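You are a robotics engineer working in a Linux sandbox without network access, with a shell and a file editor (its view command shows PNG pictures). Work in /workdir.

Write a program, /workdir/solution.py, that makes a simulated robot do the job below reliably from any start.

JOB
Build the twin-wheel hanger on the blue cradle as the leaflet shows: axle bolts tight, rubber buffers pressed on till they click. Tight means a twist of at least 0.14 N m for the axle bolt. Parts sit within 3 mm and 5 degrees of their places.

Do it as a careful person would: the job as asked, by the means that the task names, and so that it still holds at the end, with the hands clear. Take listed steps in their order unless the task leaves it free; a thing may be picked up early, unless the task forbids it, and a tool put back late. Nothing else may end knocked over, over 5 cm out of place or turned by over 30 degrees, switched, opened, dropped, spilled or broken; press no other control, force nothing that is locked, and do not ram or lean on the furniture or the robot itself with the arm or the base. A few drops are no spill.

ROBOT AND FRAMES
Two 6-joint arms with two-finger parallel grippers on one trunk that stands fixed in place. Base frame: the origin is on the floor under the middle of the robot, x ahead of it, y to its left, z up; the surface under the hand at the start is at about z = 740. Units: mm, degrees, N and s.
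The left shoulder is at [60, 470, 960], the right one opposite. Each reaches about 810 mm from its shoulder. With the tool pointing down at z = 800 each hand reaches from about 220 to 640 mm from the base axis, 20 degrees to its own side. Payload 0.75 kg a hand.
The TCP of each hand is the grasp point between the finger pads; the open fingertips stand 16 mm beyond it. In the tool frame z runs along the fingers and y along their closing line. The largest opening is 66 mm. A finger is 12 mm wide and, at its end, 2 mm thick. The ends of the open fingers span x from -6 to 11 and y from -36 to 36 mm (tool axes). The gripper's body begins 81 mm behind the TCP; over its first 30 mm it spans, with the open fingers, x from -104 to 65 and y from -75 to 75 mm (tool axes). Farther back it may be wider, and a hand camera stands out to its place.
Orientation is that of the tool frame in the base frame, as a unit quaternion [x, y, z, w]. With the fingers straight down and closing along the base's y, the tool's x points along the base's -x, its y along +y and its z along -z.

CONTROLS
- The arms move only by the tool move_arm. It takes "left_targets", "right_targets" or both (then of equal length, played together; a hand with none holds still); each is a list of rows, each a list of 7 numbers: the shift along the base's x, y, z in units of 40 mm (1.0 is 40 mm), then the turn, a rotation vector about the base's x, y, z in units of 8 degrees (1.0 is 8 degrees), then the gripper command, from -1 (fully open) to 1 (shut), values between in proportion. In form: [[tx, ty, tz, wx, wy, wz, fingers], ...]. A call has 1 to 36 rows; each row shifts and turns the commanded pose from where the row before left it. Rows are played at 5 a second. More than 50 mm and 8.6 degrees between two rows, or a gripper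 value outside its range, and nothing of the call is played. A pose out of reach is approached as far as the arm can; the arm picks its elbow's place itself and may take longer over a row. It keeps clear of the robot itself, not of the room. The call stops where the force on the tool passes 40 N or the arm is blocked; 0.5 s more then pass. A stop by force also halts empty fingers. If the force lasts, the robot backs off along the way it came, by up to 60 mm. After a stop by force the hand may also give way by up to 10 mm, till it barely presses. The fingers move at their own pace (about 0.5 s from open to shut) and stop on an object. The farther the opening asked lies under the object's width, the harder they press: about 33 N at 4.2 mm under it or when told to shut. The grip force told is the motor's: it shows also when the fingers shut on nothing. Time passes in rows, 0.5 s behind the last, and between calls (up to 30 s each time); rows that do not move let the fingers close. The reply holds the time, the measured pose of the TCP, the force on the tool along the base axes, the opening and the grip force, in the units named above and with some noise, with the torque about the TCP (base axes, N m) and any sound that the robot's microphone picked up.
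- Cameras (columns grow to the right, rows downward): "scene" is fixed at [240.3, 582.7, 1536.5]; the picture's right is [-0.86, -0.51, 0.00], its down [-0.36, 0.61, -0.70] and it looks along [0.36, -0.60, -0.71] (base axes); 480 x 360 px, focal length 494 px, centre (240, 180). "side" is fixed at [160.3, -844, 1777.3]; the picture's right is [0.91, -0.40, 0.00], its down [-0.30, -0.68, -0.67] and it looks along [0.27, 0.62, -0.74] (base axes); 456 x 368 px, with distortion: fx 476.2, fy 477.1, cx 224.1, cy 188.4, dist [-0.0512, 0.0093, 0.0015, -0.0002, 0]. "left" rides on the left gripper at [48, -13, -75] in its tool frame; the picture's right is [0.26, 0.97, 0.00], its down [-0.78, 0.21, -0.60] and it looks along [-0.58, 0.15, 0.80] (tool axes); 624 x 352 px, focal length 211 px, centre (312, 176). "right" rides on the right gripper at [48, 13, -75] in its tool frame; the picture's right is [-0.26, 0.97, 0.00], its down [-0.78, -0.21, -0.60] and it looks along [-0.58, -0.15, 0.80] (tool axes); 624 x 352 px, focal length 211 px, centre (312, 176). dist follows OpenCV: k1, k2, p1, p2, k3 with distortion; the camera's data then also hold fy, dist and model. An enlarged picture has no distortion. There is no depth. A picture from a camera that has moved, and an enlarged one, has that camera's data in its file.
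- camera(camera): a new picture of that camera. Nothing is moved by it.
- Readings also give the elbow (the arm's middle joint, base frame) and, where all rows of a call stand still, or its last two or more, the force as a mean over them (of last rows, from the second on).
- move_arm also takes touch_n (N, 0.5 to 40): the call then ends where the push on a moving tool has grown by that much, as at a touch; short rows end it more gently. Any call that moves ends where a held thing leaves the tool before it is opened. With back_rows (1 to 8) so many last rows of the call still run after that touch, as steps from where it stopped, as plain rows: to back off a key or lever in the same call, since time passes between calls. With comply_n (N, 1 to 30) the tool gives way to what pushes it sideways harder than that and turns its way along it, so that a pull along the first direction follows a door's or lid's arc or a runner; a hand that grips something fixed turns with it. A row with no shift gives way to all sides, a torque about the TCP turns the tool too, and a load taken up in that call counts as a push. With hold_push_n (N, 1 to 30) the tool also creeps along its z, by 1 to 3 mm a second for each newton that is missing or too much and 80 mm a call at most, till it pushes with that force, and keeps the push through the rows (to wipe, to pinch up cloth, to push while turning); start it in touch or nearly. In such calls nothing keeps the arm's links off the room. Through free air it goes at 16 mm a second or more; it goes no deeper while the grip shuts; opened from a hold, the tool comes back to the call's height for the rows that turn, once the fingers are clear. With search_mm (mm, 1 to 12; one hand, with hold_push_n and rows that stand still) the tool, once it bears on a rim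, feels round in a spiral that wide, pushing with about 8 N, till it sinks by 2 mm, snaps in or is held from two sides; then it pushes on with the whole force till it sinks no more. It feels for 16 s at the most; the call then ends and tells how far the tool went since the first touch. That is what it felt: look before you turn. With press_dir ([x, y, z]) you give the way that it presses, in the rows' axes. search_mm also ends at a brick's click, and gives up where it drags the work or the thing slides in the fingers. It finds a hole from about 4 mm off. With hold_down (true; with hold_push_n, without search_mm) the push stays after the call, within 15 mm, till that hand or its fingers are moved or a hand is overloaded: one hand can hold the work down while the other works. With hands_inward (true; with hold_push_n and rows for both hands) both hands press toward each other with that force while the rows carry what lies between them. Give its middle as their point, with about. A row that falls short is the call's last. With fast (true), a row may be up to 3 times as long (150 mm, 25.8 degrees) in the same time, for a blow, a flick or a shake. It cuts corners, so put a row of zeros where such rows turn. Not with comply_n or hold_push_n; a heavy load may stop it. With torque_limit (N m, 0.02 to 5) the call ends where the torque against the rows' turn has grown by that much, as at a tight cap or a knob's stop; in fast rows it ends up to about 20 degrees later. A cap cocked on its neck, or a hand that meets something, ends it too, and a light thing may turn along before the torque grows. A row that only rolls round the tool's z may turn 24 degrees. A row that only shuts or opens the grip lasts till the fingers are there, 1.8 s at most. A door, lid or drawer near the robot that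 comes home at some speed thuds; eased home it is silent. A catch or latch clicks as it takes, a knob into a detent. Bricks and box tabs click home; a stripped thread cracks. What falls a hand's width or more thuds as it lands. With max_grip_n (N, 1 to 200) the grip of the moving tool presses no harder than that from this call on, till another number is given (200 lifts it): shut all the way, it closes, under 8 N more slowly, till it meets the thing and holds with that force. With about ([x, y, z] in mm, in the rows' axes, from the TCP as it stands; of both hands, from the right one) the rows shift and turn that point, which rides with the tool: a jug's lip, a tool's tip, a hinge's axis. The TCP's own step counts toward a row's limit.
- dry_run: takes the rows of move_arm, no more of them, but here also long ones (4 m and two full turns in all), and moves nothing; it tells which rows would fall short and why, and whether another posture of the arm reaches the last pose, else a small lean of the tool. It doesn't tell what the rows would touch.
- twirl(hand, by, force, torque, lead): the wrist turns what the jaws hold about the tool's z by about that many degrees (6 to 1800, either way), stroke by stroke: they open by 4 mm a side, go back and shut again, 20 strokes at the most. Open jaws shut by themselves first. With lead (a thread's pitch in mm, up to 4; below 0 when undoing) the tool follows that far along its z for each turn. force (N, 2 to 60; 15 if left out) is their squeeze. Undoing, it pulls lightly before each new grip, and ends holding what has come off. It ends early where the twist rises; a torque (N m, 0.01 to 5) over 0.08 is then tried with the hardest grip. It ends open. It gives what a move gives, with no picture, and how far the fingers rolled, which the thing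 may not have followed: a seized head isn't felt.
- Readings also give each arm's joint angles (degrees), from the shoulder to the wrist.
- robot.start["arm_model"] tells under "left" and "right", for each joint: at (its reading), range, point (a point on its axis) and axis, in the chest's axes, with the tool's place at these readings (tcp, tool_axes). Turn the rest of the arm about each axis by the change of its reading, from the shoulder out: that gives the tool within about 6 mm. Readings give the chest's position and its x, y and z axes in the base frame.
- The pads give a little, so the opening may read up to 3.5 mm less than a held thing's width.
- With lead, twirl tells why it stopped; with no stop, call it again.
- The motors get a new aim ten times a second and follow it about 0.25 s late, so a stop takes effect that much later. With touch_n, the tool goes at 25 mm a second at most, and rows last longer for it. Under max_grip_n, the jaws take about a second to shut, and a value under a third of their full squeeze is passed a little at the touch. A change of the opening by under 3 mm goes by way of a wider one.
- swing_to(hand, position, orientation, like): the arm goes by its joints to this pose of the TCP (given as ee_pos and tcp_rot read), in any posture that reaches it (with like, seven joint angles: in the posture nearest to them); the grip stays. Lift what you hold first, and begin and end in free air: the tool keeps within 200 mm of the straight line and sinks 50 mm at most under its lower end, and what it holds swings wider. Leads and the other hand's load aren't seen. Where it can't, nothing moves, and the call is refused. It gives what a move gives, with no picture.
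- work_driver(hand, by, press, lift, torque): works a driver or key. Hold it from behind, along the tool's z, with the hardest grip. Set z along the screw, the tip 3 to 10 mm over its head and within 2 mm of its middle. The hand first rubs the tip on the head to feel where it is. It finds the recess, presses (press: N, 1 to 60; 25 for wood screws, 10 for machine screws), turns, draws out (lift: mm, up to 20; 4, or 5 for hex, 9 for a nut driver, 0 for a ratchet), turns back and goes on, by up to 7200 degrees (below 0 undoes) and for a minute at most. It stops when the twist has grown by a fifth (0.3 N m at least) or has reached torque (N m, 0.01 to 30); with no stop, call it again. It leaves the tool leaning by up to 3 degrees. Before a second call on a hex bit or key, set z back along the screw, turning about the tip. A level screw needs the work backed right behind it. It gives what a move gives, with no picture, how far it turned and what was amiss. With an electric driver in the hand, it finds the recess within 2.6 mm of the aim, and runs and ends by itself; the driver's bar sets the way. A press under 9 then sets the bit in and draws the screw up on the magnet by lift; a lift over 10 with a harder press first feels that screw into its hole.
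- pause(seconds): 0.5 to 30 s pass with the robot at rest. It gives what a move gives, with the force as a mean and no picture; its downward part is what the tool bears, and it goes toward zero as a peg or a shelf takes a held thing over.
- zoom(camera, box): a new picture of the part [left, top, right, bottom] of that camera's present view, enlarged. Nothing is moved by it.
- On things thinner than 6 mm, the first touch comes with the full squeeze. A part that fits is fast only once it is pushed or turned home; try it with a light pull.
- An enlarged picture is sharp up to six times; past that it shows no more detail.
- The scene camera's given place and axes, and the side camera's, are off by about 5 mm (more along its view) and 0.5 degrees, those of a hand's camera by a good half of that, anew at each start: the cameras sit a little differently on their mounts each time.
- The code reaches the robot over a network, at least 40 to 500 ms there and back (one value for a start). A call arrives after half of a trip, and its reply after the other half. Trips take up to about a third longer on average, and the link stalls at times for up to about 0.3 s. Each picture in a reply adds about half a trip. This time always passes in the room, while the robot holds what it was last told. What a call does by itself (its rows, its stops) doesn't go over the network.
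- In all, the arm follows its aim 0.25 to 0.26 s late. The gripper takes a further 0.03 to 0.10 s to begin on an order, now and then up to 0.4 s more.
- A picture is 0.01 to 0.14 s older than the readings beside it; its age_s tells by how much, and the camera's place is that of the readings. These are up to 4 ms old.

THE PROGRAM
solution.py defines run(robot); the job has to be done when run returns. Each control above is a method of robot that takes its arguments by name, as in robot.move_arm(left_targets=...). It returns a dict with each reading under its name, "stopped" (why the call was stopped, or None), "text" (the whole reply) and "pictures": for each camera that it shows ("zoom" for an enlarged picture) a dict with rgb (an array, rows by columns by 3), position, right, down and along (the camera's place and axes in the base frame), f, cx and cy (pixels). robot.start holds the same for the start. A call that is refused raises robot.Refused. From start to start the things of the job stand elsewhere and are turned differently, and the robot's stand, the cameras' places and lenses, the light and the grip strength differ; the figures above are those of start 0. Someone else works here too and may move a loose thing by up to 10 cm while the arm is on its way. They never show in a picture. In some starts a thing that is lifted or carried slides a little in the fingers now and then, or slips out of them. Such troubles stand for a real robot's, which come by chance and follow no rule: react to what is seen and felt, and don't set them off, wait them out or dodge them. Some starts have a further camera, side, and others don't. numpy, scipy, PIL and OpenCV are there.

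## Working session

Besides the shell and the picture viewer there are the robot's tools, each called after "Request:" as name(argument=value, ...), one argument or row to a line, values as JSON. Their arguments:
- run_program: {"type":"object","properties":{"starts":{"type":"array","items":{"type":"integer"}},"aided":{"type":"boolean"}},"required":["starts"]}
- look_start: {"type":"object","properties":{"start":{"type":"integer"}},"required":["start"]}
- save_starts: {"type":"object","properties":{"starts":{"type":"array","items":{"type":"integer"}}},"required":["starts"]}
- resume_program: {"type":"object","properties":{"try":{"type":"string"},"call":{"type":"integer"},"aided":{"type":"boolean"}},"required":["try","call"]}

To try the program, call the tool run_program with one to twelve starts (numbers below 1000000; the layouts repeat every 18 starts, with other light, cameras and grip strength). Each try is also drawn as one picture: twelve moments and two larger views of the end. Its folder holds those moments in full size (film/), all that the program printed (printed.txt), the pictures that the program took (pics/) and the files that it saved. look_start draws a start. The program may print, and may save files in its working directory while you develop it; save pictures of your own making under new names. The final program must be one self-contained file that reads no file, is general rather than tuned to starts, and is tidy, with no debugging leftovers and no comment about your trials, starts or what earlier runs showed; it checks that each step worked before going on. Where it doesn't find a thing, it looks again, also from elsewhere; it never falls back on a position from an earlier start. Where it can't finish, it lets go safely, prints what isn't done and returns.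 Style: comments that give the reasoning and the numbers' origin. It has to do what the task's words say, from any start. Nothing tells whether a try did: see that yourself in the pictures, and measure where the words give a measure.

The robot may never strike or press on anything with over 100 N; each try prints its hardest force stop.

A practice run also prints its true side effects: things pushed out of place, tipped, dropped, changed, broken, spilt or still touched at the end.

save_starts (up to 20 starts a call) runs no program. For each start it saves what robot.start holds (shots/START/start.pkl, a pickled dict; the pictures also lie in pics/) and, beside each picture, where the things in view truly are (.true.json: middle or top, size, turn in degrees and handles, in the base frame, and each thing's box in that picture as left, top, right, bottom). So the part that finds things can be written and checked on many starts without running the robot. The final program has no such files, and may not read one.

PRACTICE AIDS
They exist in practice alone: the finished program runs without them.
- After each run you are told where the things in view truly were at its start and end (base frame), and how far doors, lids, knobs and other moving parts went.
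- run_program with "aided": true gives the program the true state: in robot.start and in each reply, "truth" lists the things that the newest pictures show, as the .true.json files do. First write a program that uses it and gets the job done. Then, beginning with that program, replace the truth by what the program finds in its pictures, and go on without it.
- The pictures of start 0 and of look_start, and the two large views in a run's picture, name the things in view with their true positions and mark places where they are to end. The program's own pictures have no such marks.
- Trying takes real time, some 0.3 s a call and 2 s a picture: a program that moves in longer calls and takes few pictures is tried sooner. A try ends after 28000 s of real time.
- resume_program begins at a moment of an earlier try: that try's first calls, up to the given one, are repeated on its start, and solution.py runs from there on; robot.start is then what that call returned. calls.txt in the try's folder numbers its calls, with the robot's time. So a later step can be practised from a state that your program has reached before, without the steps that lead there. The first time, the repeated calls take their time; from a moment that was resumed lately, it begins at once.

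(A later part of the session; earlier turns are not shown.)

```bash
cd /workdir && cat src/j_job.py
```

```text
# ----------------------------------------------------------------------------------------------
# The job, in the leaflet's order
# ----------------------------------------------------------------------------------------------

class Job(Hands):
    def __init__(self, robot):
        super().__init__(robot)
        self.obstacles = []     # where the fingertips met something that was not seen
        self.steps = {'find the cradle': self.begin, 'put the frame on its pins': self.place_frame}
        for actions in ([('slide in the {} wheel', self.place_wheel)], [('put in the {} bush', self.place_bush)],
                        [('lay on the {} washer', self.place_washer)],
                        [('put in the {} bolt', self.place_bolt), ('tighten the {} bolt', self.tighten)],
                        [('press on the {} buffer', self.place_buffer)]):
            for name, side in SIDES.items():
                self.steps.update({words.format(name): partial(action, side) for words, action in actions})

    def choose(self, name, side):
        """The part that is in a hand already, or else the one nearest to its seat."""
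        for arm in self.arms:
            if arm.part and arm.part.name == name:
                return arm.part
            if arm.part:
                self.put_away(arm)
        self.search(name)
        parts = [part for part in self.loose if part.name == name]
        if not parts:
            raise Trouble(f'no {name} is to be found')
        return min(parts, key=lambda part: norm(part.p - self.seat(name, side)[:3, 3]))

    def inspect(self, arm, thing, seat):
        """Rises and looks at a thing that was let go at its seat; gives how far it is off (mm)."""
        self.rise(arm)
        thing.T = seat()
        self.locate(arm, thing, seat)
        note(thing.name, 'off', thing.p - seat()[:3, 3])
        return thing.p - seat()[:3, 3]

    def accept(self, part):
        self.loose.remove(part)
        self.built.append(part)

    @contextmanager
    def relying_on(self, part, arm):
        """If a grip fails for the second time at what is done within, this part may have been pushed from its place."""
        try:
            yield
        except Trouble:
            if arm.troubles:
                self.built.remove(part)
                self.loose.append(part)
            raise

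    def place_frame(self):
        """The frame is lifted onto the cradle by its tail. That grip has neither the reach nor the room to set
        it on the pins, so it is wheeled there by a fork."""
        frame, seat = self.frame, self.cradle.T @ FRAME_SEAT
        for _ in range(10):
            self.search('frame')
            if frame.T is None:
                raise Trouble('the frame is not to be found')
            at_pins = app(frame.T @ inv(FRAME_SEAT), PIVOT) - app(self.cradle.T, PIVOT)
            note('frame', frame.p - seat[:3, 3], rotvec(frame.T[:3, :3]), at_pins)
            if frame.held:
                self.put_away(next(arm for arm in self.arms if arm.part))
            elif norm(at_pins[:2]) < 2 and max(frame.p[2] - seat[2, 3], at_pins[2]) < 2.5 and norm(rotvec(frame.T[:3, :3])) < 3:
                frame.T = level(frame.T, seat[2, 3])
                self.built.append(frame)
                return
            elif self.on_cradle(frame.T):
                self.wheel_frame(seat, True)
            elif self.plan_lift(frame.T, 2):
                self.lift_frame()
            else:
                self.look_over_frame()
                if not self.plan_lift(frame.T, 2):
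                    self.wheel_frame(self.place_to_lift_from(), False)
        raise Trouble('the frame does not get onto its pins')

    def on_cradle(self, T):
        return (abs(app(inv(self.cradle.T) @ T, [*FRAME_WEIGHT_AT, 0])[:2]) < [90, 122]).all()

    def look_at_frame(self, arm):
        view = self.locate(arm, self.frame)
        if not self.on_cradle(self.frame.T):
            self.measure_rest(view)

    def look_over_frame(self):
        ways = self.room(self.frame).reaches(self.arms, self.frame, self.frame.T)
        if not ways:
            raise Trouble('the frame is out of reach')
        arm, key = min(ways, key=lambda key: ways[key][0])
        self.use(arm)
        self.travel(arm, raised(ways[arm, key][1], 70), FULLY_OPEN)
        self.look_at_frame(arm)

    def plan_lift(self, T, gap):
        """The easiest arm and grip to take the frame from a pose to the cradle, with this gap round the fingers."""
        room, options = self.room(self.frame), []
        for grip in map(tail_grip, (15, 20, 25, 30)):
            sweep = [app(T @ pose([-back, 0, 0]) @ grip, hand_points(opening)[0]) for back, opening in ((6, 46), (0, 46), (0, 38))]
            if room.gap(np.vstack(sweep), self.frame) > gap and all(norm(app(T @ grip, TIP) - spot) > 10 for spot in self.obstacles):
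                options += [(strain(arm, T @ grip) + room.crowding(T @ grip, 46, self.frame) + strain(arm, stage @ grip), arm, grip)
                            for arm in self.arms for stage in self.stages(self.frame)]
        best = min(options, key=lambda option: option[0], default=[np.inf])
        return best[1:] if best[0] < 20 else None

    def place_to_lift_from(self):
        """The nearest pose on the wooden rest that leaves room for the fingers under the tail."""
        steps = np.r_[np.arange(-36, 37, 6), np.arange(48, 200, 16), -np.arange(48, 200, 16)]
        moves = product(steps, steps, (0, 15, -15, 30, -30), (6.5, 4))
        for x, y, turn, gap in sorted(moves, key=lambda move: norm(move[:2]) + 2 * abs(move[2]) - 8 * move[3]):
            T = level(self.frame.T, BENCH) @ pose([x, y, 0]) @ about([-30, 0, 0], rz(turn))
            if abs(self.floor(app(T, self.frame.underside), self.frame).max() - BENCH - REST_TOP) < 1:      # on the rest and on nothing else
                T = self.frame_at_rest(T)
                if self.plan_lift(T, gap):
                    note('shift', x, y, turn, gap)
                    return T
        raise Trouble('there is no way to get the fingers under the frame')

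    def lift_frame(self):
        frame, over = self.frame, None
        for _ in range(3):
            plan = self.plan_lift(frame.T, 2) or self.plan_lift(frame.T, 0.5)
            if not plan:
                return
            arm, grip = plan
            behind = frame.T @ pose([-5, 0, 0]) @ grip
            if over is not None and arm is over[0] and (abs(pose_error(behind, over[1])) < 11).all():
                break
            over = arm, behind
            self.use(arm)
            self.travel(arm, raised(behind, HOVER + 15), FULLY_OPEN)
            self.look_at_frame(arm)
        note('lift', arm.side[0], round(angle(grip[:3, 2], -UP)))
        if self.descend(arm, behind, 46, 14) > 2:
            self.obstacles.append(app(frame.T @ grip, TIP))
            raise Trouble('the fingers do not get down beside the tail of the frame')
        # The fingers push the frame ahead of them, before and after they have centred it, to be sure of the touch.
        for ahead in (2.5, 4.5):
            arm.set_fingers(41)
            for _ in range(3):
                arm.nudge(frame.T @ pose([ahead, 0, 0]) @ grip, TIP)
            arm.set_fingers(0, max_grip_n=HARDEST)
        frame.T, start = arm.T @ inv(grip), arm.T
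        if not 33 < arm.width < 38:
            raise Trouble('the grip on the frame failed')
        self.take_hold(arm, frame, inv(grip))
        try:
            self.rise(arm, 14)
            self.measure_hold(arm, (frame.middle, frame.radius))
            note('hold', pose_error(inv(arm.in_hand), grip, TIP))
            if norm(rotvec((arm.in_hand @ grip)[:3, :3])) > 5:
                raise Trouble('the frame tips in the fingers')
        except Trouble:
            arm.in_hand = inv(grip)
            arm.follow(arm.line(start), 4, push=0)
            self.let_go(arm)
            arm.follow(arm.line(behind), 4, push=0)
            raise

    def wheel_frame(self, goal, onto_pins):
        """Moves the frame like a barrow: a fork is lifted, and the far end of the crossbar slides along, so that
        the grip bears no twist. On the cradle the tail is lifted 7 mm over the pins. On the bench it goes higher,
        or it would drag the rest along."""
        frame, room = self.frame, self.room(self.frame)
        floor, high = (BENCH + CRADLE_TOP, 17) if self.on_cradle(goal) else (BENCH, 36)

        def tilted(T, side, height=high):
            return level(T, floor) @ about([0, -118 * side, 0], rx(side * height / 118 / RAD))

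        def ways(T):
            drag = {side: max(-self.rest.gap(app(tilted(T, side), frame.underside)), 0) if self.rest.T is not None else 0 for side in (1, -1)}
            return {(arm, key): [(cost + strain(arm, tilted(T, key[1][0]) @ inv(T) @ tool)) / 2 + drag[key[1][0]]]
                    for (arm, key), (cost, tool, *_) in room.reaches(self.arms, frame, T).items()}

        here = ways(frame.T)
        cost, arm, key = best_carry(here, ways(goal))
        if cost > 25:       # half the turn, for now
            goal, onto_pins = self.frame_at_rest(goal @ pose(R=rz(heading((inv(goal) @ frame.T)[:, 0]) / 2))), False
            cost, arm, key = best_carry(here, ways(goal))
        if cost == np.inf:
            raise Trouble('the frame is out of reach')
        note('wheel', arm.side[0], key, round(cost, 1))
        self.pick(arm, key, frame)
        tool = lambda T, height=high: tilted(T, key[1][0], height) @ inv(arm.in_hand)
        try:
            arm.load *= 0.7
            up = tool(frame.T)
            arm.follow([*arm.line(up), *arm.line(tool(goal), up)], 8, push=0)
            if onto_pins:
                for height in (16, 13):
                    self.measure_hold(arm, (frame.middle, frame.radius))
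                    arm.settle(tool(goal, height), self.lead_point(arm), 0.7, 5)
                left = arm.lower(tool(goal, 0), self.lead_point(arm), 1.5, 10, PIN_TOP - 4, 25, partial(tool, goal))
                note('left', round(left, 1))
                arm.relax()
            else:
                arm.follow(arm.line(goal @ inv(arm.in_hand)), 5, push=arm.load)
        finally:
            self.let_go(arm)
        self.rise(arm)
        frame.T = goal
        self.look_at_frame(arm)

    def place_wheel(self, side):
        """The wheel is set on the wooden pad, which is as high as the frame's plate, and slid into the fork."""
        wheel, seat = self.choose('wheel', side), lambda: self.seat('wheel', side)
        in_fork = not wheel.held and norm(wheel.p - seat()[:3, 3]) < SLIDE - 5
        arm = self.fetch(wheel, seat(), not in_fork)
        if not in_fork:
            goal = self.bring(arm, lambda: seat() @ pose([-SLIDE, 0, 0]), planned=seat())
            arm.lower(raised(goal, -3), self.lead_point(arm), 1.5, 7)
        centred = lambda: pose([*(seat()[:2, 3] - wheel.p[:2]), 0]) @ arm.T
        try:
            arm.follow(arm.line(centred()), 6, push=1.5)
            self.measure_hold(arm, (wheel.middle, 40))
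            arm.settle(centred(), self.lead_point(arm), 0.4, 6)
        finally:        # lifted from under the fork, it would take the frame along
            self.let_go(arm)
        if norm(self.inspect(arm, wheel, seat)[:2]) > 1.5:      # the chamfer of its bore takes up 2.6 mm
            raise Trouble('the wheel is not under the hole of its fork')
        self.accept(wheel)

    def place_bush(self, side):
        """The bush falls the last 3.5 mm, as the fingertips reach under its flange."""
        if not self.seated('wheel', side):
            self.place_wheel(side)
        bush, seat = self.choose('bush', side), lambda: self.seat('bush', side)
        if bush.held or norm(bush.p - seat()[:3, 3]) > 3:
            entry = FORK_TOP - PLATE - 3.5
            arm = self.fetch(bush, raised(seat(), 3.5))
            goal = self.bring(arm, lambda: raised(seat(), 3.5), entry, watched=True)
            self.insert(arm, entry, (goal, 5.5))
            with self.relying_on(self.seated('wheel', side), arm):      # its tip pushes the wheel into line
                left = arm.lower(goal, self.lead_point(arm), 1.5, 9, entry - 10)
                note('bush left', round(left, 1))
                if left > entry - 10:
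                    raise Trouble('the bush does not go into the wheel')
            self.let_go(arm)
            if norm(self.inspect(arm, bush, seat)) > 3:
                raise Trouble('the bush is not home')
        bush.T = level(bush.T, seat()[2, 3])
        self.accept(bush)

    def place_washer(self, side):
        """A washer is as wide as the flange under it: a light squeeze on both brings them into line."""
        washer, bush = self.choose('washer', side), self.seated('bush', side)
        seat = lambda: pose([*app(bush.T, 27 * UP)[:2], self.seat('washer', side)[2, 3]])
        tips_at = lambda height: raised(goal, seat()[2, 3] + height - self.fingertip_height(arm, goal))
        off = washer.p - seat()[:3, 3]
        if washer.held or norm(off) > 8:
            arm = self.fetch(washer, seat())
            goal = self.bring(arm, seat, 2.0)
            arm.lower(tips_at(0.5), self.lead_point(arm), 1.0, 6)
            arm.settle(tips_at(0.5), self.lead_point(arm), 0.6, 3)
            self.let_go(arm, 4)
            arm.lower(tips_at(-2.5), TIP, 1.5, 8)
        else:       # it lies off the middle: the fingers have to close along that line
            poses = [(10 * (1 - (T[:2, 1] @ unit(off[:2])) ** 2), T) for key, _, poses in grips(washer, seat()) if key[1] == 'top' for _, T in poses]
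            (_, goal, opening), arm = min(((self.room().easiest(arm, poses, 26, washer), arm) for arm in self.arms), key=lambda way: way[0][0])
            if goal is None:
                raise Trouble('the washer is out of reach')
            self.use(arm)
            self.travel(arm, raised(goal, HOVER), FULLY_OPEN)
            self.locate(arm, washer)
            self.descend(arm, tips_at(-2.5), opening)
        arm.set_fingers(0, max_grip_n=6)
        self.let_go(arm)
        if norm(self.inspect(arm, washer, seat)[:2]) > 1.6:      # the bush's chamfer takes up 1.8 mm
            raise Trouble('the washer is not in line with its bush')
        self.accept(washer)

    def place_bolt(self, side):
        """The tip is aimed at the washer's hole, and from there on at the thread."""
        loose = lambda: raised(self.seat('bolt', side), THREAD)
        if 'bolt' in self.missing() and self.lost_at is not None and norm((self.lost_at - loose()[:3, 3])[:2]) < 15:
            bolt = Part('bolt')     # it may have fallen into its hole
            bolt.T = loose()
            if self.find_standing(self.go_to_bolt(bolt)[0], bolt, side) is not None:
                return self.built.append(bolt)
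        if not self.seated('washer', side):
            self.place_washer(side)
        bolt, washer = self.choose('bolt', side), self.seated('washer', side)
        arm = self.fetch(bolt, raised(loose(), 14))
        entry = SEATS['washer'] + washer.height - SEATS['bolt'] - THREAD
        goal = self.bring(arm, lambda: pose([*washer.p[:2], loose()[2, 3]]), entry, watched=True, beside=washer)
        on_axle = self.tool_for(arm, loose(), goal)
        with self.relying_on(washer, arm):
            self.insert(arm, entry, (goal, 3.5), (on_axle, 9))
        arm.lower(raised(on_axle, max(washer.p[2] + 4 - self.fingertip_height(arm, on_axle), 1)), self.lead_point(arm), 2.0, 8, patience=5)
        note('bolt in', bolt.p - loose()[:3, 3])
        self.let_go(arm)
        self.rise(arm)
        bolt.T = loose()
        if self.find_standing(arm, bolt, side) is None:
            self.forget(bolt)
            raise Trouble('the bolt is not seen standing in its bush')
        self.accept(bolt)

    def find_standing(self, arm, bolt, side):
        """Measures a bolt that stands in its bush; gives its height over its seat, or None if it is not there.
        The second look is from a little higher, where it glints differently."""
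        was = bolt.T
        for again in (False, True):
            if again:
                self.step_back(arm)
            view = self.sight(arm, (app(self.seat('bolt', side), (bolt.grip + 2) * UP), 22))
            seat, start, options = self.seat('bolt', side), view.T, []
            for height, yaw in product((0.5, THREAD), (0, 20, 40)):
                bolt.T, view.T = raised(seat, height) @ pose(R=rz(yaw)), start
                tilt = 0.6 + height / 6
                freedom = Freedom(bolt, [0.8, 0.8, 1.5, tilt, tilt, 7], pose(app(self.frame.T, [0, side * AXLE_Y, FORK_TOP])))
                options.append((fit(view, [bolt], [freedom, Freedom(view, view.doubt)], self.known)[bolt][0] - height / 300, bolt.T))
            share, bolt.T = max(options, key=lambda option: option[0])
            note('stands', round(share, 2), bolt.p - seat[:3, 3])
            if share > 0.45:
                return bolt.p[2] - seat[2, 3]
        bolt.T = was

    def go_to_bolt(self, bolt):
        """Takes a hand over a bolt that stands; gives the arm, the lean and the first azimuth with which a stroke
        of 60 degrees round it is easiest."""
        room, options = self.room(), []
        for arm, lean, first in product(self.arms, range(10, 55, 5), range(-90, 150, 10)):
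            poses = [head_grip(bolt, lean, first - turn) for turn in (0, 30, 60)]
            cost = sum(strain(arm, T) for T in poses)
            if cost < np.inf:
                options.append((cost + sum(room.crowding(T, 34, bolt) for T in poses), arm, lean, first))
        cost, arm, lean, first = min(options, key=lambda option: option[0], default=[np.inf] * 4)
        if cost == np.inf:
            raise Trouble('the bolt is out of reach')
        note('turn', arm.side[0], lean, first, round(cost, 1))
        self.use(arm)
        self.travel(arm, raised(head_grip(bolt, lean, first - 30), HOVER), FULLY_OPEN)
        return arm, lean, first

    def tighten(self, side):
        """The leaning hand swings round the bolt in strokes of 60 degrees, from one pair of flats to the next.

        Once the bolt is tight, the head's corners prise the fingers apart. Against the hardest grip that takes
        about 0.3 N m, twice what is asked, and the thread bears it."""
        bolt = self.seated('bolt', side)
        arm, lean, first = self.go_to_bolt(bolt)
        tool = partial(head_grip, bolt, lean)
        arc = lambda start, end: [arm.joints(tool(azimuth)) for azimuth in np.linspace(start, end, 13)[1:]]
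        height = self.find_standing(arm, bolt, side)
        if height is None:
            raise Trouble('the head of the bolt is not to be made out')
        start = first - (first - heading(bolt.T[:, 0]) - 30) % 60       # here the fingers face two flats
        arm.follow(arm.line(raised(tool(start), HOVER)))
        self.descend(arm, tool(start), 34)
        arm.set_fingers(0, max_grip_n=HARDEST)
        flats, twists = 18.6, [0.0, 0.0]        # the flats are 19 mm apart, and the pads give
        for stroke in range(28):
            # Near its seat the bolt is felt in short steps, so that the fingers never ride over the corners.
            near, azimuth = min(height, THREAD) - stroke * PITCH / 6 < 1.3, start
            while azimuth > first - 60:
                step = 60 if not near else 15 if twists[-1] < np.median(twists) + 0.07 and arm.width < flats + 0.3 else 6
                arm.follow(arc(azimuth, max(azimuth - step, first - 60)), 40, 0, bool(azimuth == start), push=2)
                if not 15 < arm.width < 23:
                    raise Trouble('the fingers have lost the head of the bolt')
                idle, azimuth, flats = np.median(twists), azimuth - step, min(flats, arm.width)
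                twists.append(arm.twist)
                if min(twists[-2:]) > idle + 0.2 or (arm.width > flats + 0.9 and arm.twist > idle + 0.004 * arm.squeeze):
                    note('tight', stroke, arm.width, idle, twists[-5:], arm.squeeze)
                    self.let_go(arm, 6)
                    self.rise(arm)
                    height = self.find_standing(arm, bolt, side)
                    if height is None or height > THREAD / 2 + 0.3:
                        raise Trouble('the bolt is stiff, but its head is not seen on the washer')
                    return
            arm.follow(arc(first - 60, first), 40, 34, True)
            start = first
        raise Trouble('the bolt does not get tight')

    def place_buffer(self, side):
        """Only the click tells that a buffer is home: without it, it stands just 1 mm higher. It takes some 7 N."""
        buffer, seat = self.choose('buffer', side), lambda: self.seat('buffer', side)
        entry, clicked = STUD_TOP - PLATE, lambda: any(arm.clicked for arm in self.arms)
        on_stud = not buffer.held and norm(buffer.p - seat()[:3, 3]) < entry
        if not on_stud:
            for arm in self.arms:
                arm.clicked = False
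        if not clicked():
            upright = on_stud and angle(buffer.T[:3, 2], UP) < 8      # one that sits cocked is lifted off first
            arm = self.fetch(buffer, seat(), not on_stud)
            if not upright:
                goal = self.bring(arm, seat, entry, watched=True)
                if arm.lower(raised(goal, entry - 5), self.lead_point(arm), 1.0, 10, 2, 35) > 2.5:
                    raise Trouble('the buffer does not go onto its stud')
            try:
                arm.set_fingers(0, max_grip_n=25)
                for push in (4, 6, 9, 12, 16, 20):
                    down = np.clip(buffer.p[2] - seat()[2, 3], 0, 3.5) + 0.5
                    arm.follow(arm.line(raised(arm.T, -down)), 2, push=push)
                    if clicked():
                        break
                note('buffer', arm.clicked, push, buffer.p - seat()[:3, 3])
                arm.relax()
                # The bolts have turned the frame to the end of its play; the buffer is a handle to set it straight.
                straighten = about(app(self.cradle.T, PIVOT), rz(-heading(self.frame.T[:, 0])))
                arm.settle(straighten @ arm.T, TIP, 1.0, 6)
                for thing in self.built:
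                    thing.T = straighten @ thing.T
            finally:        # pulled up, it would take the frame along
                self.let_go(arm)
            if norm(self.inspect(arm, buffer, seat)) > 3 or not clicked():
                raise Trouble('the buffer has not clicked home')
            note('yaw', heading(self.frame.T[:, 0]))
        self.accept(buffer)


def run(robot):
    job, troubles = Job(robot), (Trouble, robot.Refused, np.linalg.LinAlgError)
    left, tries = list(job.steps), 0
    while left and tries < 10:
        try:
            if tries and job.cradle.T is not None:
                job.recover()
            job.steps[left[0]]()
            mark(job, left[0])
            left, tries = left[1:], 0
        except troubles as trouble:
            print(f'{left[0]}: {trouble}')
            tries += 1
    for arm in job.arms:
        for action in ([lambda arm: job.recover()] if left else []) + [lambda arm: arm.part and job.put_away(arm), job.park]:
            try:
                action(arm)
            except troubles as trouble:
                print(trouble)
    print('Not done: ' + '; '.join(left) if left else 'The hanger is built.')
```

```bash
cd /workdir && cat src/f_find.py dev/lab.py dev/dbg.py
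```

```text
# ----------------------------------------------------------------------------------------------
# Finding things: patches of the right colour and shape in a map of the bench give first guesses
# ----------------------------------------------------------------------------------------------

CELL = 3.0
GRID = np.stack(np.meshgrid(np.arange(200, 800, CELL), np.arange(-600, 600, CELL), [0.0], indexing='ij'), -1)[:, :, 0]


def ramp(x, zero, one):
    return np.clip((x - zero) / (one - zero), 0, 1)


def bench_map(view, z):
    """The view's tones as if everything lay at this height, and where it shows the bench at all."""
    picture = view.pictures[0]
    uv = view.project(GRID + z * UP)
    return picture.sample(picture.tones, uv), picture.shows(uv) & (app(inv(view.T), GRID + z * UP)[..., 2] > 0)


def likeness(t, material):
    """From 0 to 1, how much tones (taken against the bench's grey) look like a material."""
    light, warm, purple = np.moveaxis(t, -1, 0)
    plain = ramp(abs(warm), 0.45, 0.3)
    return dict(blue=ramp(warm, -0.25, -0.5), dark=ramp(light - 2 * purple, -0.15, -0.45) * plain,
                white=ramp(light, 0.15, 0.3) * plain, zinc=ramp(light, -0.05, 0.15) * ramp(abs(warm), 0.3, 0.15),
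                wood=ramp(warm, 0.25, 0.4) * ramp(warm, 1.3, 1.05), red=ramp(purple, 0.4, 0.8) * ramp(warm, 0.4, 0.8),
                brass=ramp(purple, -0.2, -0.4) * ramp(warm, 0.15, 0.3))[material]


def footprint(body, yaw):
    """A template: positive where the body shows its main material from above, negative in a band round it."""
    reach, band = (15, 7) if isinstance(body, Part) else (50, 9)
    xy = np.stack(np.meshgrid(*[np.arange(-reach, reach + 1) * CELL] * 2, [0.0], indexing='ij'), -1).reshape(-1, 3)
    eye = 1e5 * UP
    depth, seen = cast([Body('', body.shapes, body.hiding, pose(R=rz(yaw)))], eye, unit(xy - eye))
    inside = (seen == body.shapes[0].material).reshape(2 * reach + 1, -1)
    covered = np.isfinite(depth).reshape(inside.shape).astype(np.uint8)
    around = cv2.dilate(covered, np.ones((band, band))) > covered
    return np.float32(inside / inside.sum() - around / around.sum())


def open_map(view, z, known):
    """Tones against the bench's grey, and the cells that are in view and not taken by known things."""
    t, seen = bench_map(view, z)
    taken = np.zeros(seen.shape, np.uint8)
    taken[seen] = cast(known, view.p, unit(GRID[seen] + z * UP - view.p))[0] < np.inf
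    return t - view.grey, seen & (cv2.dilate(taken, np.ones((3, 3))) == 0)


def apart(found, distance):
    """The best of the scored places, best first, less those that lie near a better one."""
    best = []
    for guess in sorted(found, key=lambda g: -g[0]):
        if all(norm(guess[1] - other[1]) > distance for other in best):
            best.append(guess)
    return best


def votes(view, body, z, known):
    """For each cell 0.5 if it shows the body's main material, -0.5 if it doesn't, and 0 if it is hidden."""
    t, free = open_map(view, z, known)
    return np.float32((likeness(t, list(COLOURS)[body.shapes[0].material]) - 0.5) * free)


def best_places(vote, templates, z, least):
    """Where the templates, one for each yaw, collect the most votes: score (1 at best), place and yaw."""
    scores = np.array([cv2.filter2D(vote, -1, template, borderType=cv2.BORDER_CONSTANT) for template in templates.values()])
    score = scores.max(0)
    tops = np.argwhere((score == cv2.dilate(score, np.ones((9, 9)))) & (score > least))
    return apart([(score[i, j], GRID[i, j] + z * UP, list(templates)[scores[:, i, j].argmax()]) for i, j in tops], 20)


def matches(view, body, z, yaws, known):
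    return best_places(votes(view, body, z, known), {yaw: footprint(body, yaw) for yaw in yaws}, z, 0.35)


def specks(view, known):
    """Steel has no colour of its own. It shows as a speck of light and dark, as big as a bolt, on plain bench."""
    z = BENCH + 8
    t, free = open_map(view, z, known)
    around = cv2.medianBlur(np.uint8(np.clip(128 + 80 * t[..., 0], 0, 255)), 15) / 80 - 1.6
    free &= (abs(t[..., 1]) < 0.4) & (norm(GRID[..., :2] - view.p[:2], axis=-1) < 1.3 * (view.p[2] - z))
    contrast, found = abs(t[..., 0] - around) * free, []
    for level in (0.07, 0.11, 0.17, 0.25):
        mask = cv2.morphologyEx(np.uint8(contrast > level), cv2.MORPH_CLOSE, np.ones((3, 3)))
        mask = cv2.morphologyEx(mask, cv2.MORPH_OPEN, np.ones((2, 2)))
        for contour in cv2.findContours(cv2.dilate(mask, np.ones((3, 3))), cv2.RETR_EXTERNAL, cv2.CHAIN_APPROX_NONE)[0]:
            (j, i), size, _ = cv2.minAreaRect(contour)
            width, length = (np.sort(size) - 1) * CELL
            speck = cv2.drawContours(np.zeros_like(mask), [contour], 0, 1, -1)
            ring = (cv2.dilate(speck, np.ones((7, 7))) > speck) & free
            if 28 < length < 62 and 9 < width < 38 and ring.any() and -0.6 < np.median(t[ring, 0]) < 0.3:
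                alone = 1 - np.sqrt((contrast[ring] ** 2).mean() / (contrast[speck & mask > 0] ** 2).mean())
                found.append((alone * np.exp(-((length - 44) / 14) ** 2 - ((width - 22) / 12) ** 2), GRID[round(i), round(j)] + z * UP, 0))
    return apart([guess for guess in found if guess[0] > 0.15], 25)


def strays(view, known):
    """On the cradle, the frame or the board, a bolt or a washer shows as a patch that lacks their colour."""
    z = BENCH + 22
    t, seen = bench_map(view, z)
    expected = np.full(seen.shape, -1)
    expected[seen] = cast(known, view.p, unit(GRID[seen] + z * UP - view.p))[1]
    odd = seen.copy()
    for name, material in MATERIAL.items():
        near = cv2.dilate(np.uint8(expected == material), np.ones((3, 3))) > 0
        odd &= ~(near & (likeness(t - view.grey, name) > 0.4 if name in ('blue', 'wood', 'dark') else True))
    _, _, boxes, middles = cv2.connectedComponentsWithStats(cv2.morphologyEx(np.uint8(odd), cv2.MORPH_OPEN, np.ones((2, 2))))
    return [(0.5, GRID[0, 0] + [CELL * (i - 0.5), CELL * (j - 0.5), z], 0)
            for area, (j, i) in zip(boxes[:, 4] * CELL ** 2, middles) if 70 < area < 1200]


def has_colour(view, part, known):
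    """Tells if what shows of a part has its colour. The outline is not enough: a bush's flange has that of a washer."""
    picture, steps = view.pictures[-1], np.linspace(-part.radius, part.radius, 21)
    X = part.middle + np.array(list(product(steps, steps, [0]))) @ turn_onto(UP, view.p - part.middle).T
    rays, uv = unit(X - view.p), view.project(X, picture)
    depth, material = cast([part], view.p, rays)
    seen = picture.shows(uv) & (material == part.shapes[0].material) & (depth < cast([b for b in known if b is not part], view.p, rays)[0] + 2)
    if seen.sum() < 10 or part.name == 'bolt':      # steel mirrors any colour
        return True
    _, warm, purple = np.median(picture.sample(picture.tones, uv[None, seen])[0] - view.grey, axis=0)
    return dict(bush=purple < -0.25, buffer=purple > 0.4).get(part.name, abs(purple) < 0.2 and abs(warm) < 0.33)


def match_bolt(view, place, known):
    """The poses of a bolt that lies on the bench near a place that look most like the picture, each with its correlation.

    A bolt's outline is faint against the bench, but its shading is steady: bright steel is the lighter, the
    higher the ray points that it mirrors. That is drawn for each heading and slid over the picture."""
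    bolt, picture, step, half = Part('bolt'), view.pictures[-1], 0.8, 38
    X = place + np.stack(np.meshgrid(*[np.arange(-70, 71) * step] * 2, [0.0]), -1)[:, :, 0] @ turn_onto(UP, view.p - place).T
    rays, uv = unit(X - view.p), view.project(X, picture)
    t = picture.sample(cv2.GaussianBlur(picture.tones, (0, 0), 0.4 * step * picture.f / norm(view.p - place)), uv) - view.grey

    def grown(mask, mm):
        return cv2.distanceTransform(np.uint8(~mask), cv2.DIST_L2, 3) * step <= mm

    def detail(image, valid):
        blurred = [cv2.GaussianBlur(np.float32(x), (0, 0), 4 / step) for x in (image * valid, valid)]
        return np.float32(np.clip(image - blurred[0] / (blurred[1] + 1e-3), -0.4, 0.4) * valid)

    others = np.isfinite(cast(known, view.p, rays.reshape(-1, 3))[0]).reshape(uv.shape[:2])
    plain = picture.shows(uv) & ~grown(others, 1.5) & ~grown(abs(t[..., 1]) > 0.45, 1)
    seen = detail(t[..., 0], plain)
    found, middle = [], rays[70 - half:71 + half, 70 - half:71 + half]
    for yaw in range(0, 360, 10):
        bolt.T = pose([*place[:2], BENCH]) @ bolt.resting(80, yaw)
        depth = cast([bolt], view.p, middle.reshape(-1, 3))[0].reshape(middle.shape[:2])
        own = np.isfinite(depth)
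        normals = unit(np.cross(*np.gradient(middle * np.where(own, depth, depth[own].max())[..., None], axis=(0, 1))))
        mirrored = middle[..., 2] - 2 * (middle * normals).sum(-1) * normals[..., 2]
        drawn = np.where(own, 0.28 * mirrored - 0.2 + 0.6 * np.maximum(mirrored, 0) ** 4, -0.15 * grown(own, 2.5))
        window = np.float32(grown(own, 9))
        drawn = detail(cv2.GaussianBlur(drawn, (0, 0), 0.6), np.ones_like(own))
        slide = lambda image, template: cv2.matchTemplate(image, template, cv2.TM_CCORR)
        score = slide(seen, drawn) / np.sqrt((slide(seen ** 2, window) + 1) * (drawn ** 2).sum())
        i, j = np.unravel_index(score.argmax(), score.shape)
        ray = rays[i + half, j + half]
        found.append((score[i, j], pose(view.p + ray * (place[2] - view.p[2]) / ray[2] - place) @ bolt.T))
    tops = [this for i, this in enumerate(found) if this[0] >= max(found[i - 1][0], found[(i + 1) % len(found)][0], 0.25)]
    return sorted(tops, key=lambda top: -top[0])[:4]
import itertools
def dev(robot):
    rng=np.random.default_rng(int(abs(robot.start['pictures']['scene']['position'][0])*100)); LIMIT[0]=60
    todo=['wheel','bush','washer','bolt','buffer']*2; travel=Bench.travel; lookouts=Bench.lookouts
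    def tr(self,arm,goal,opening=None):
        if arm.part and arm.part.name in todo and rng.random()<0.8:
            todo.remove(arm.part.name); real=arm.robot
            class R:
                def move_arm(s,**k):
                    key=arm.side+'_targets'; rows=k[key]; i=int(rng.uniform(0.15,1)*len(rows)); rows=[list(r) for r in rows[:i+2]]
                    for r in rows[i:]: r[6]=1-2*min(arm.width+12,66)/66
                    arm.robot=real; arm.take(real.move_arm(**{key:rows})); note('DROP',arm.part.name,arm.part.middle); arm.set_fingers(0); real.pause(seconds=1.5)
                    raise Trouble('DROP')
            arm.robot=R()
        travel(self,arm,goal,opening)
    Bench.travel=tr
    J=Job(robot); skip=set()
    for step,action in J.steps.items():
        if 'tighten' in step or any(s in step for s in skip): continue
        if 'wheel' in step: Bench.lookouts=lambda s,a,near=None: itertools.islice(lookouts(s,a,near),7)
        tries=0; none=0; again=False
        while tries<6 and none<1:
            try:
                if again: J.recover()
                action(); mark(J,step); break
            except (Trouble,robot.Refused,np.linalg.LinAlgError) as t:
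                again=True
                if str(t)!='DROP': print(step.split('the ')[-1]+':',t); tries+=1; none+='to be found' in str(t)
        else:
            if 'frame' in step or 'cradle' in step: return
            side,name=step.split()[-2:]; note('SKIP',step)
            try:
                J.recover()
                for a in J.arms:
                    if a.part: J.put_away(a)
            except Trouble: return
            if name=='wheel': p=Part('wheel'); p.T=J.seat('wheel',SIDES[side]); J.built.append(p)
            if name=='bush': skip|={side+' washer',side+' bolt'}
            if name=='washer': skip|={side+' bolt'}
    for a in J.arms: J.park(a)


# ---- dev only ----
import pickle,time,traceback
LOG=[]; TM={}
class Spy:
    def __init__(s,r): s.r=r; s.n=0; s.start=r.start; s.Refused=r.Refused; s.truth=None; s.time=0
    def __getattr__(s,name):
        def call(**k):
            s.n+=1; t0=time.time(); o=getattr(s.r,name)(**k); TM[name]=TM.get(name,0)+time.time()-t0; s.time=o.get('time',s.time)
            for p in o.get('pictures',{}).values(): p['call']=s.n
            if o.get('truth'): s.truth=o['truth']; LOG.append(dict(kind='truth',n=s.n,truth=o['truth']))
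            if name=='move_arm' or name=='pause':
                t=o['text']; sd='left' if 'left_targets' in k else 'right'
                LOG.append(dict(kind='move',n=s.n,side=sd,text=t,time=o['time'],pos=o[sd+'_ee_pos'],rot=o[sd+'_tcp_rot'],F=o[sd+'_wrist_force'],M=o[sd+'_moment'],w=o[sd+'_gripper_width'],stopped=o['stopped']))
            return o
        return call
_pinit=Picture.__init__
def _p(self,d): _pinit(self,d); self.call=d.get('call')
Picture.__init__=_p
_fit=fit
def _bd(b): return dict(name=b.name,T=b.T.copy(),held=b.held)
def fit(views,bodies,freedoms,scene=(),coarse=True):
    import sys
    V=views if isinstance(views,list) else [views]; before=[b.T.copy() for b in bodies]; T0=V[-1].T.copy()
    r=_fit(views,bodies,freedoms,scene,coarse)
    for v in V: LOG.append(dict(kind='fit',by=sys._getframe(1).f_code.co_name,n=SPY.n,calls=[p.call for p in v.pictures],T=v.T.copy(),T0=T0,fingers=[f.T.copy() for f in v.fingers],before=before,
        bodies=[_bd(b) for b in bodies],scene=[_bd(b) for b in scene if b not in bodies],res=[r[b] for b in bodies],moved=[f.moved for f in freedoms],sd=[np.sqrt(np.diag(f.doubt)) for f in freedoms],grey=getattr(v,'grey',None)))
    return r
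_play=Arm.play
def _pl(self,*a,**k):
    import sys
    try: return _play(self,*a,**k)
    finally: LOG.append(dict(kind='play',by=sys._getframe(1).f_code.co_name+'<'+sys._getframe(2).f_code.co_name,n=SPY.n,side=self.side,T=self.T,q=self.q.copy(),aim=self.aim,way=self.way.copy(),part=None if self.part is None else self.part.T.copy(),w=self.width))
Arm.play=_pl
def dump(J):
    A=[{k:(v.copy() if hasattr(v,'copy') else v) for k,v in a.__dict__.items() if k not in('robot','part')} for a in J.arms]
    return dict(arms=A,fixed=[b.T for b in (J.cradle,J.frame,J.board,J.rest)],loose=[_bd(b) for b in J.loose],built=[_bd(b) for b in J.built],lost=J.lost_at,wood=J.wood)
def restore(J,S):
    for a,d in zip(J.arms,S['arms']): a.__dict__.update(dict(clicked=False,held_width=0,**{}),**d)
    for b,T in zip((J.cradle,J.frame,J.board,J.rest),S['fixed']): b.T=T
    def mk(d):
        if d['name']=='frame': return J.frame
        p=Part(d['name']); p.T=d['T']; return p
    J.loose=[mk(d) for d in S['loose']]; J.built=[mk(d) for d in S['built']]; J.lost_at=S.get('lost')
def resumed(robot,run,name):
    m=[e for e in pickle.load(open(f'/workdir/runs/{run}/log.pkl','rb')) if e['kind']=='mark' and e['name']==name][-1]
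    init=Arm.__init__; Arm.__init__=lambda s,r,side: s.__dict__.update(robot=r,part=None)
    J=Job(robot); Arm.__init__=init; restore(J,m['state']); robot.n=m['n']
    return J
def go_on(robot,run,name,last=None):
    """the real run from a mark on"""
    global Job
    J=resumed(robot,run,name); K=list(J.steps); K=K[K.index(name)+1:K.index(last)+1 if last else None]
    J.steps={k:J.steps[k] for k in K}; Job=lambda r:J; _run(robot)
def mark(J,name): LOG.append(dict(kind='mark',name=name,n=SPY.n,time=SPY.time,state=dump(J)))
def note(*a):
    if a[0]=='left':
        LIMIT.append(0)
        if len(LIMIT)>5: raise RuntimeError('too many barrow moves')
    t=' '.join(str(x) for x in a).replace('np.float64',''); LOG.append(dict(kind='note',n=SPY.n,text=t))
_run=run; _print=print
LIMIT=[7]
def print(*a):
    _pr(*a); LIMIT[0]-=1
    if LIMIT[0]==0: raise RuntimeError('too many troubles')
def _pr(*a): _print(SPY.n,*[str(x).replace('; the commanded pose is now the measured one','')[:(50 if str(x).startswith('Not done') else 130)] for x in a]); LOG.append(dict(kind='note',n=SPY.n,text='!! '+' '.join(map(str,a))))
def run(robot):
    global SPY
    SPY=Spy(robot); np.set_printoptions(precision=1,suppress=True,linewidth=200); t=time.time()
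    try: dev(SPY)
    except Exception: _pr(' < '.join(f'{f.name}:{f.lineno}' for f in traceback.extract_tb(__import__('sys').exc_info()[2])[::-1]),traceback.format_exc().strip().split('\n')[-1])
    finally:
        pickle.dump(LOG,open('log.pkl','wb')); _pr('calls',SPY.n,'sim',round(SPY.time),'real',round(time.time()-t))
def upto(robot,last):
    global Job
    J=Job(robot); K=list(J.steps); J.steps={k:J.steps[k] for k in K[:K.index(last)+1]}; Job=lambda r:J; _run(robot)
```

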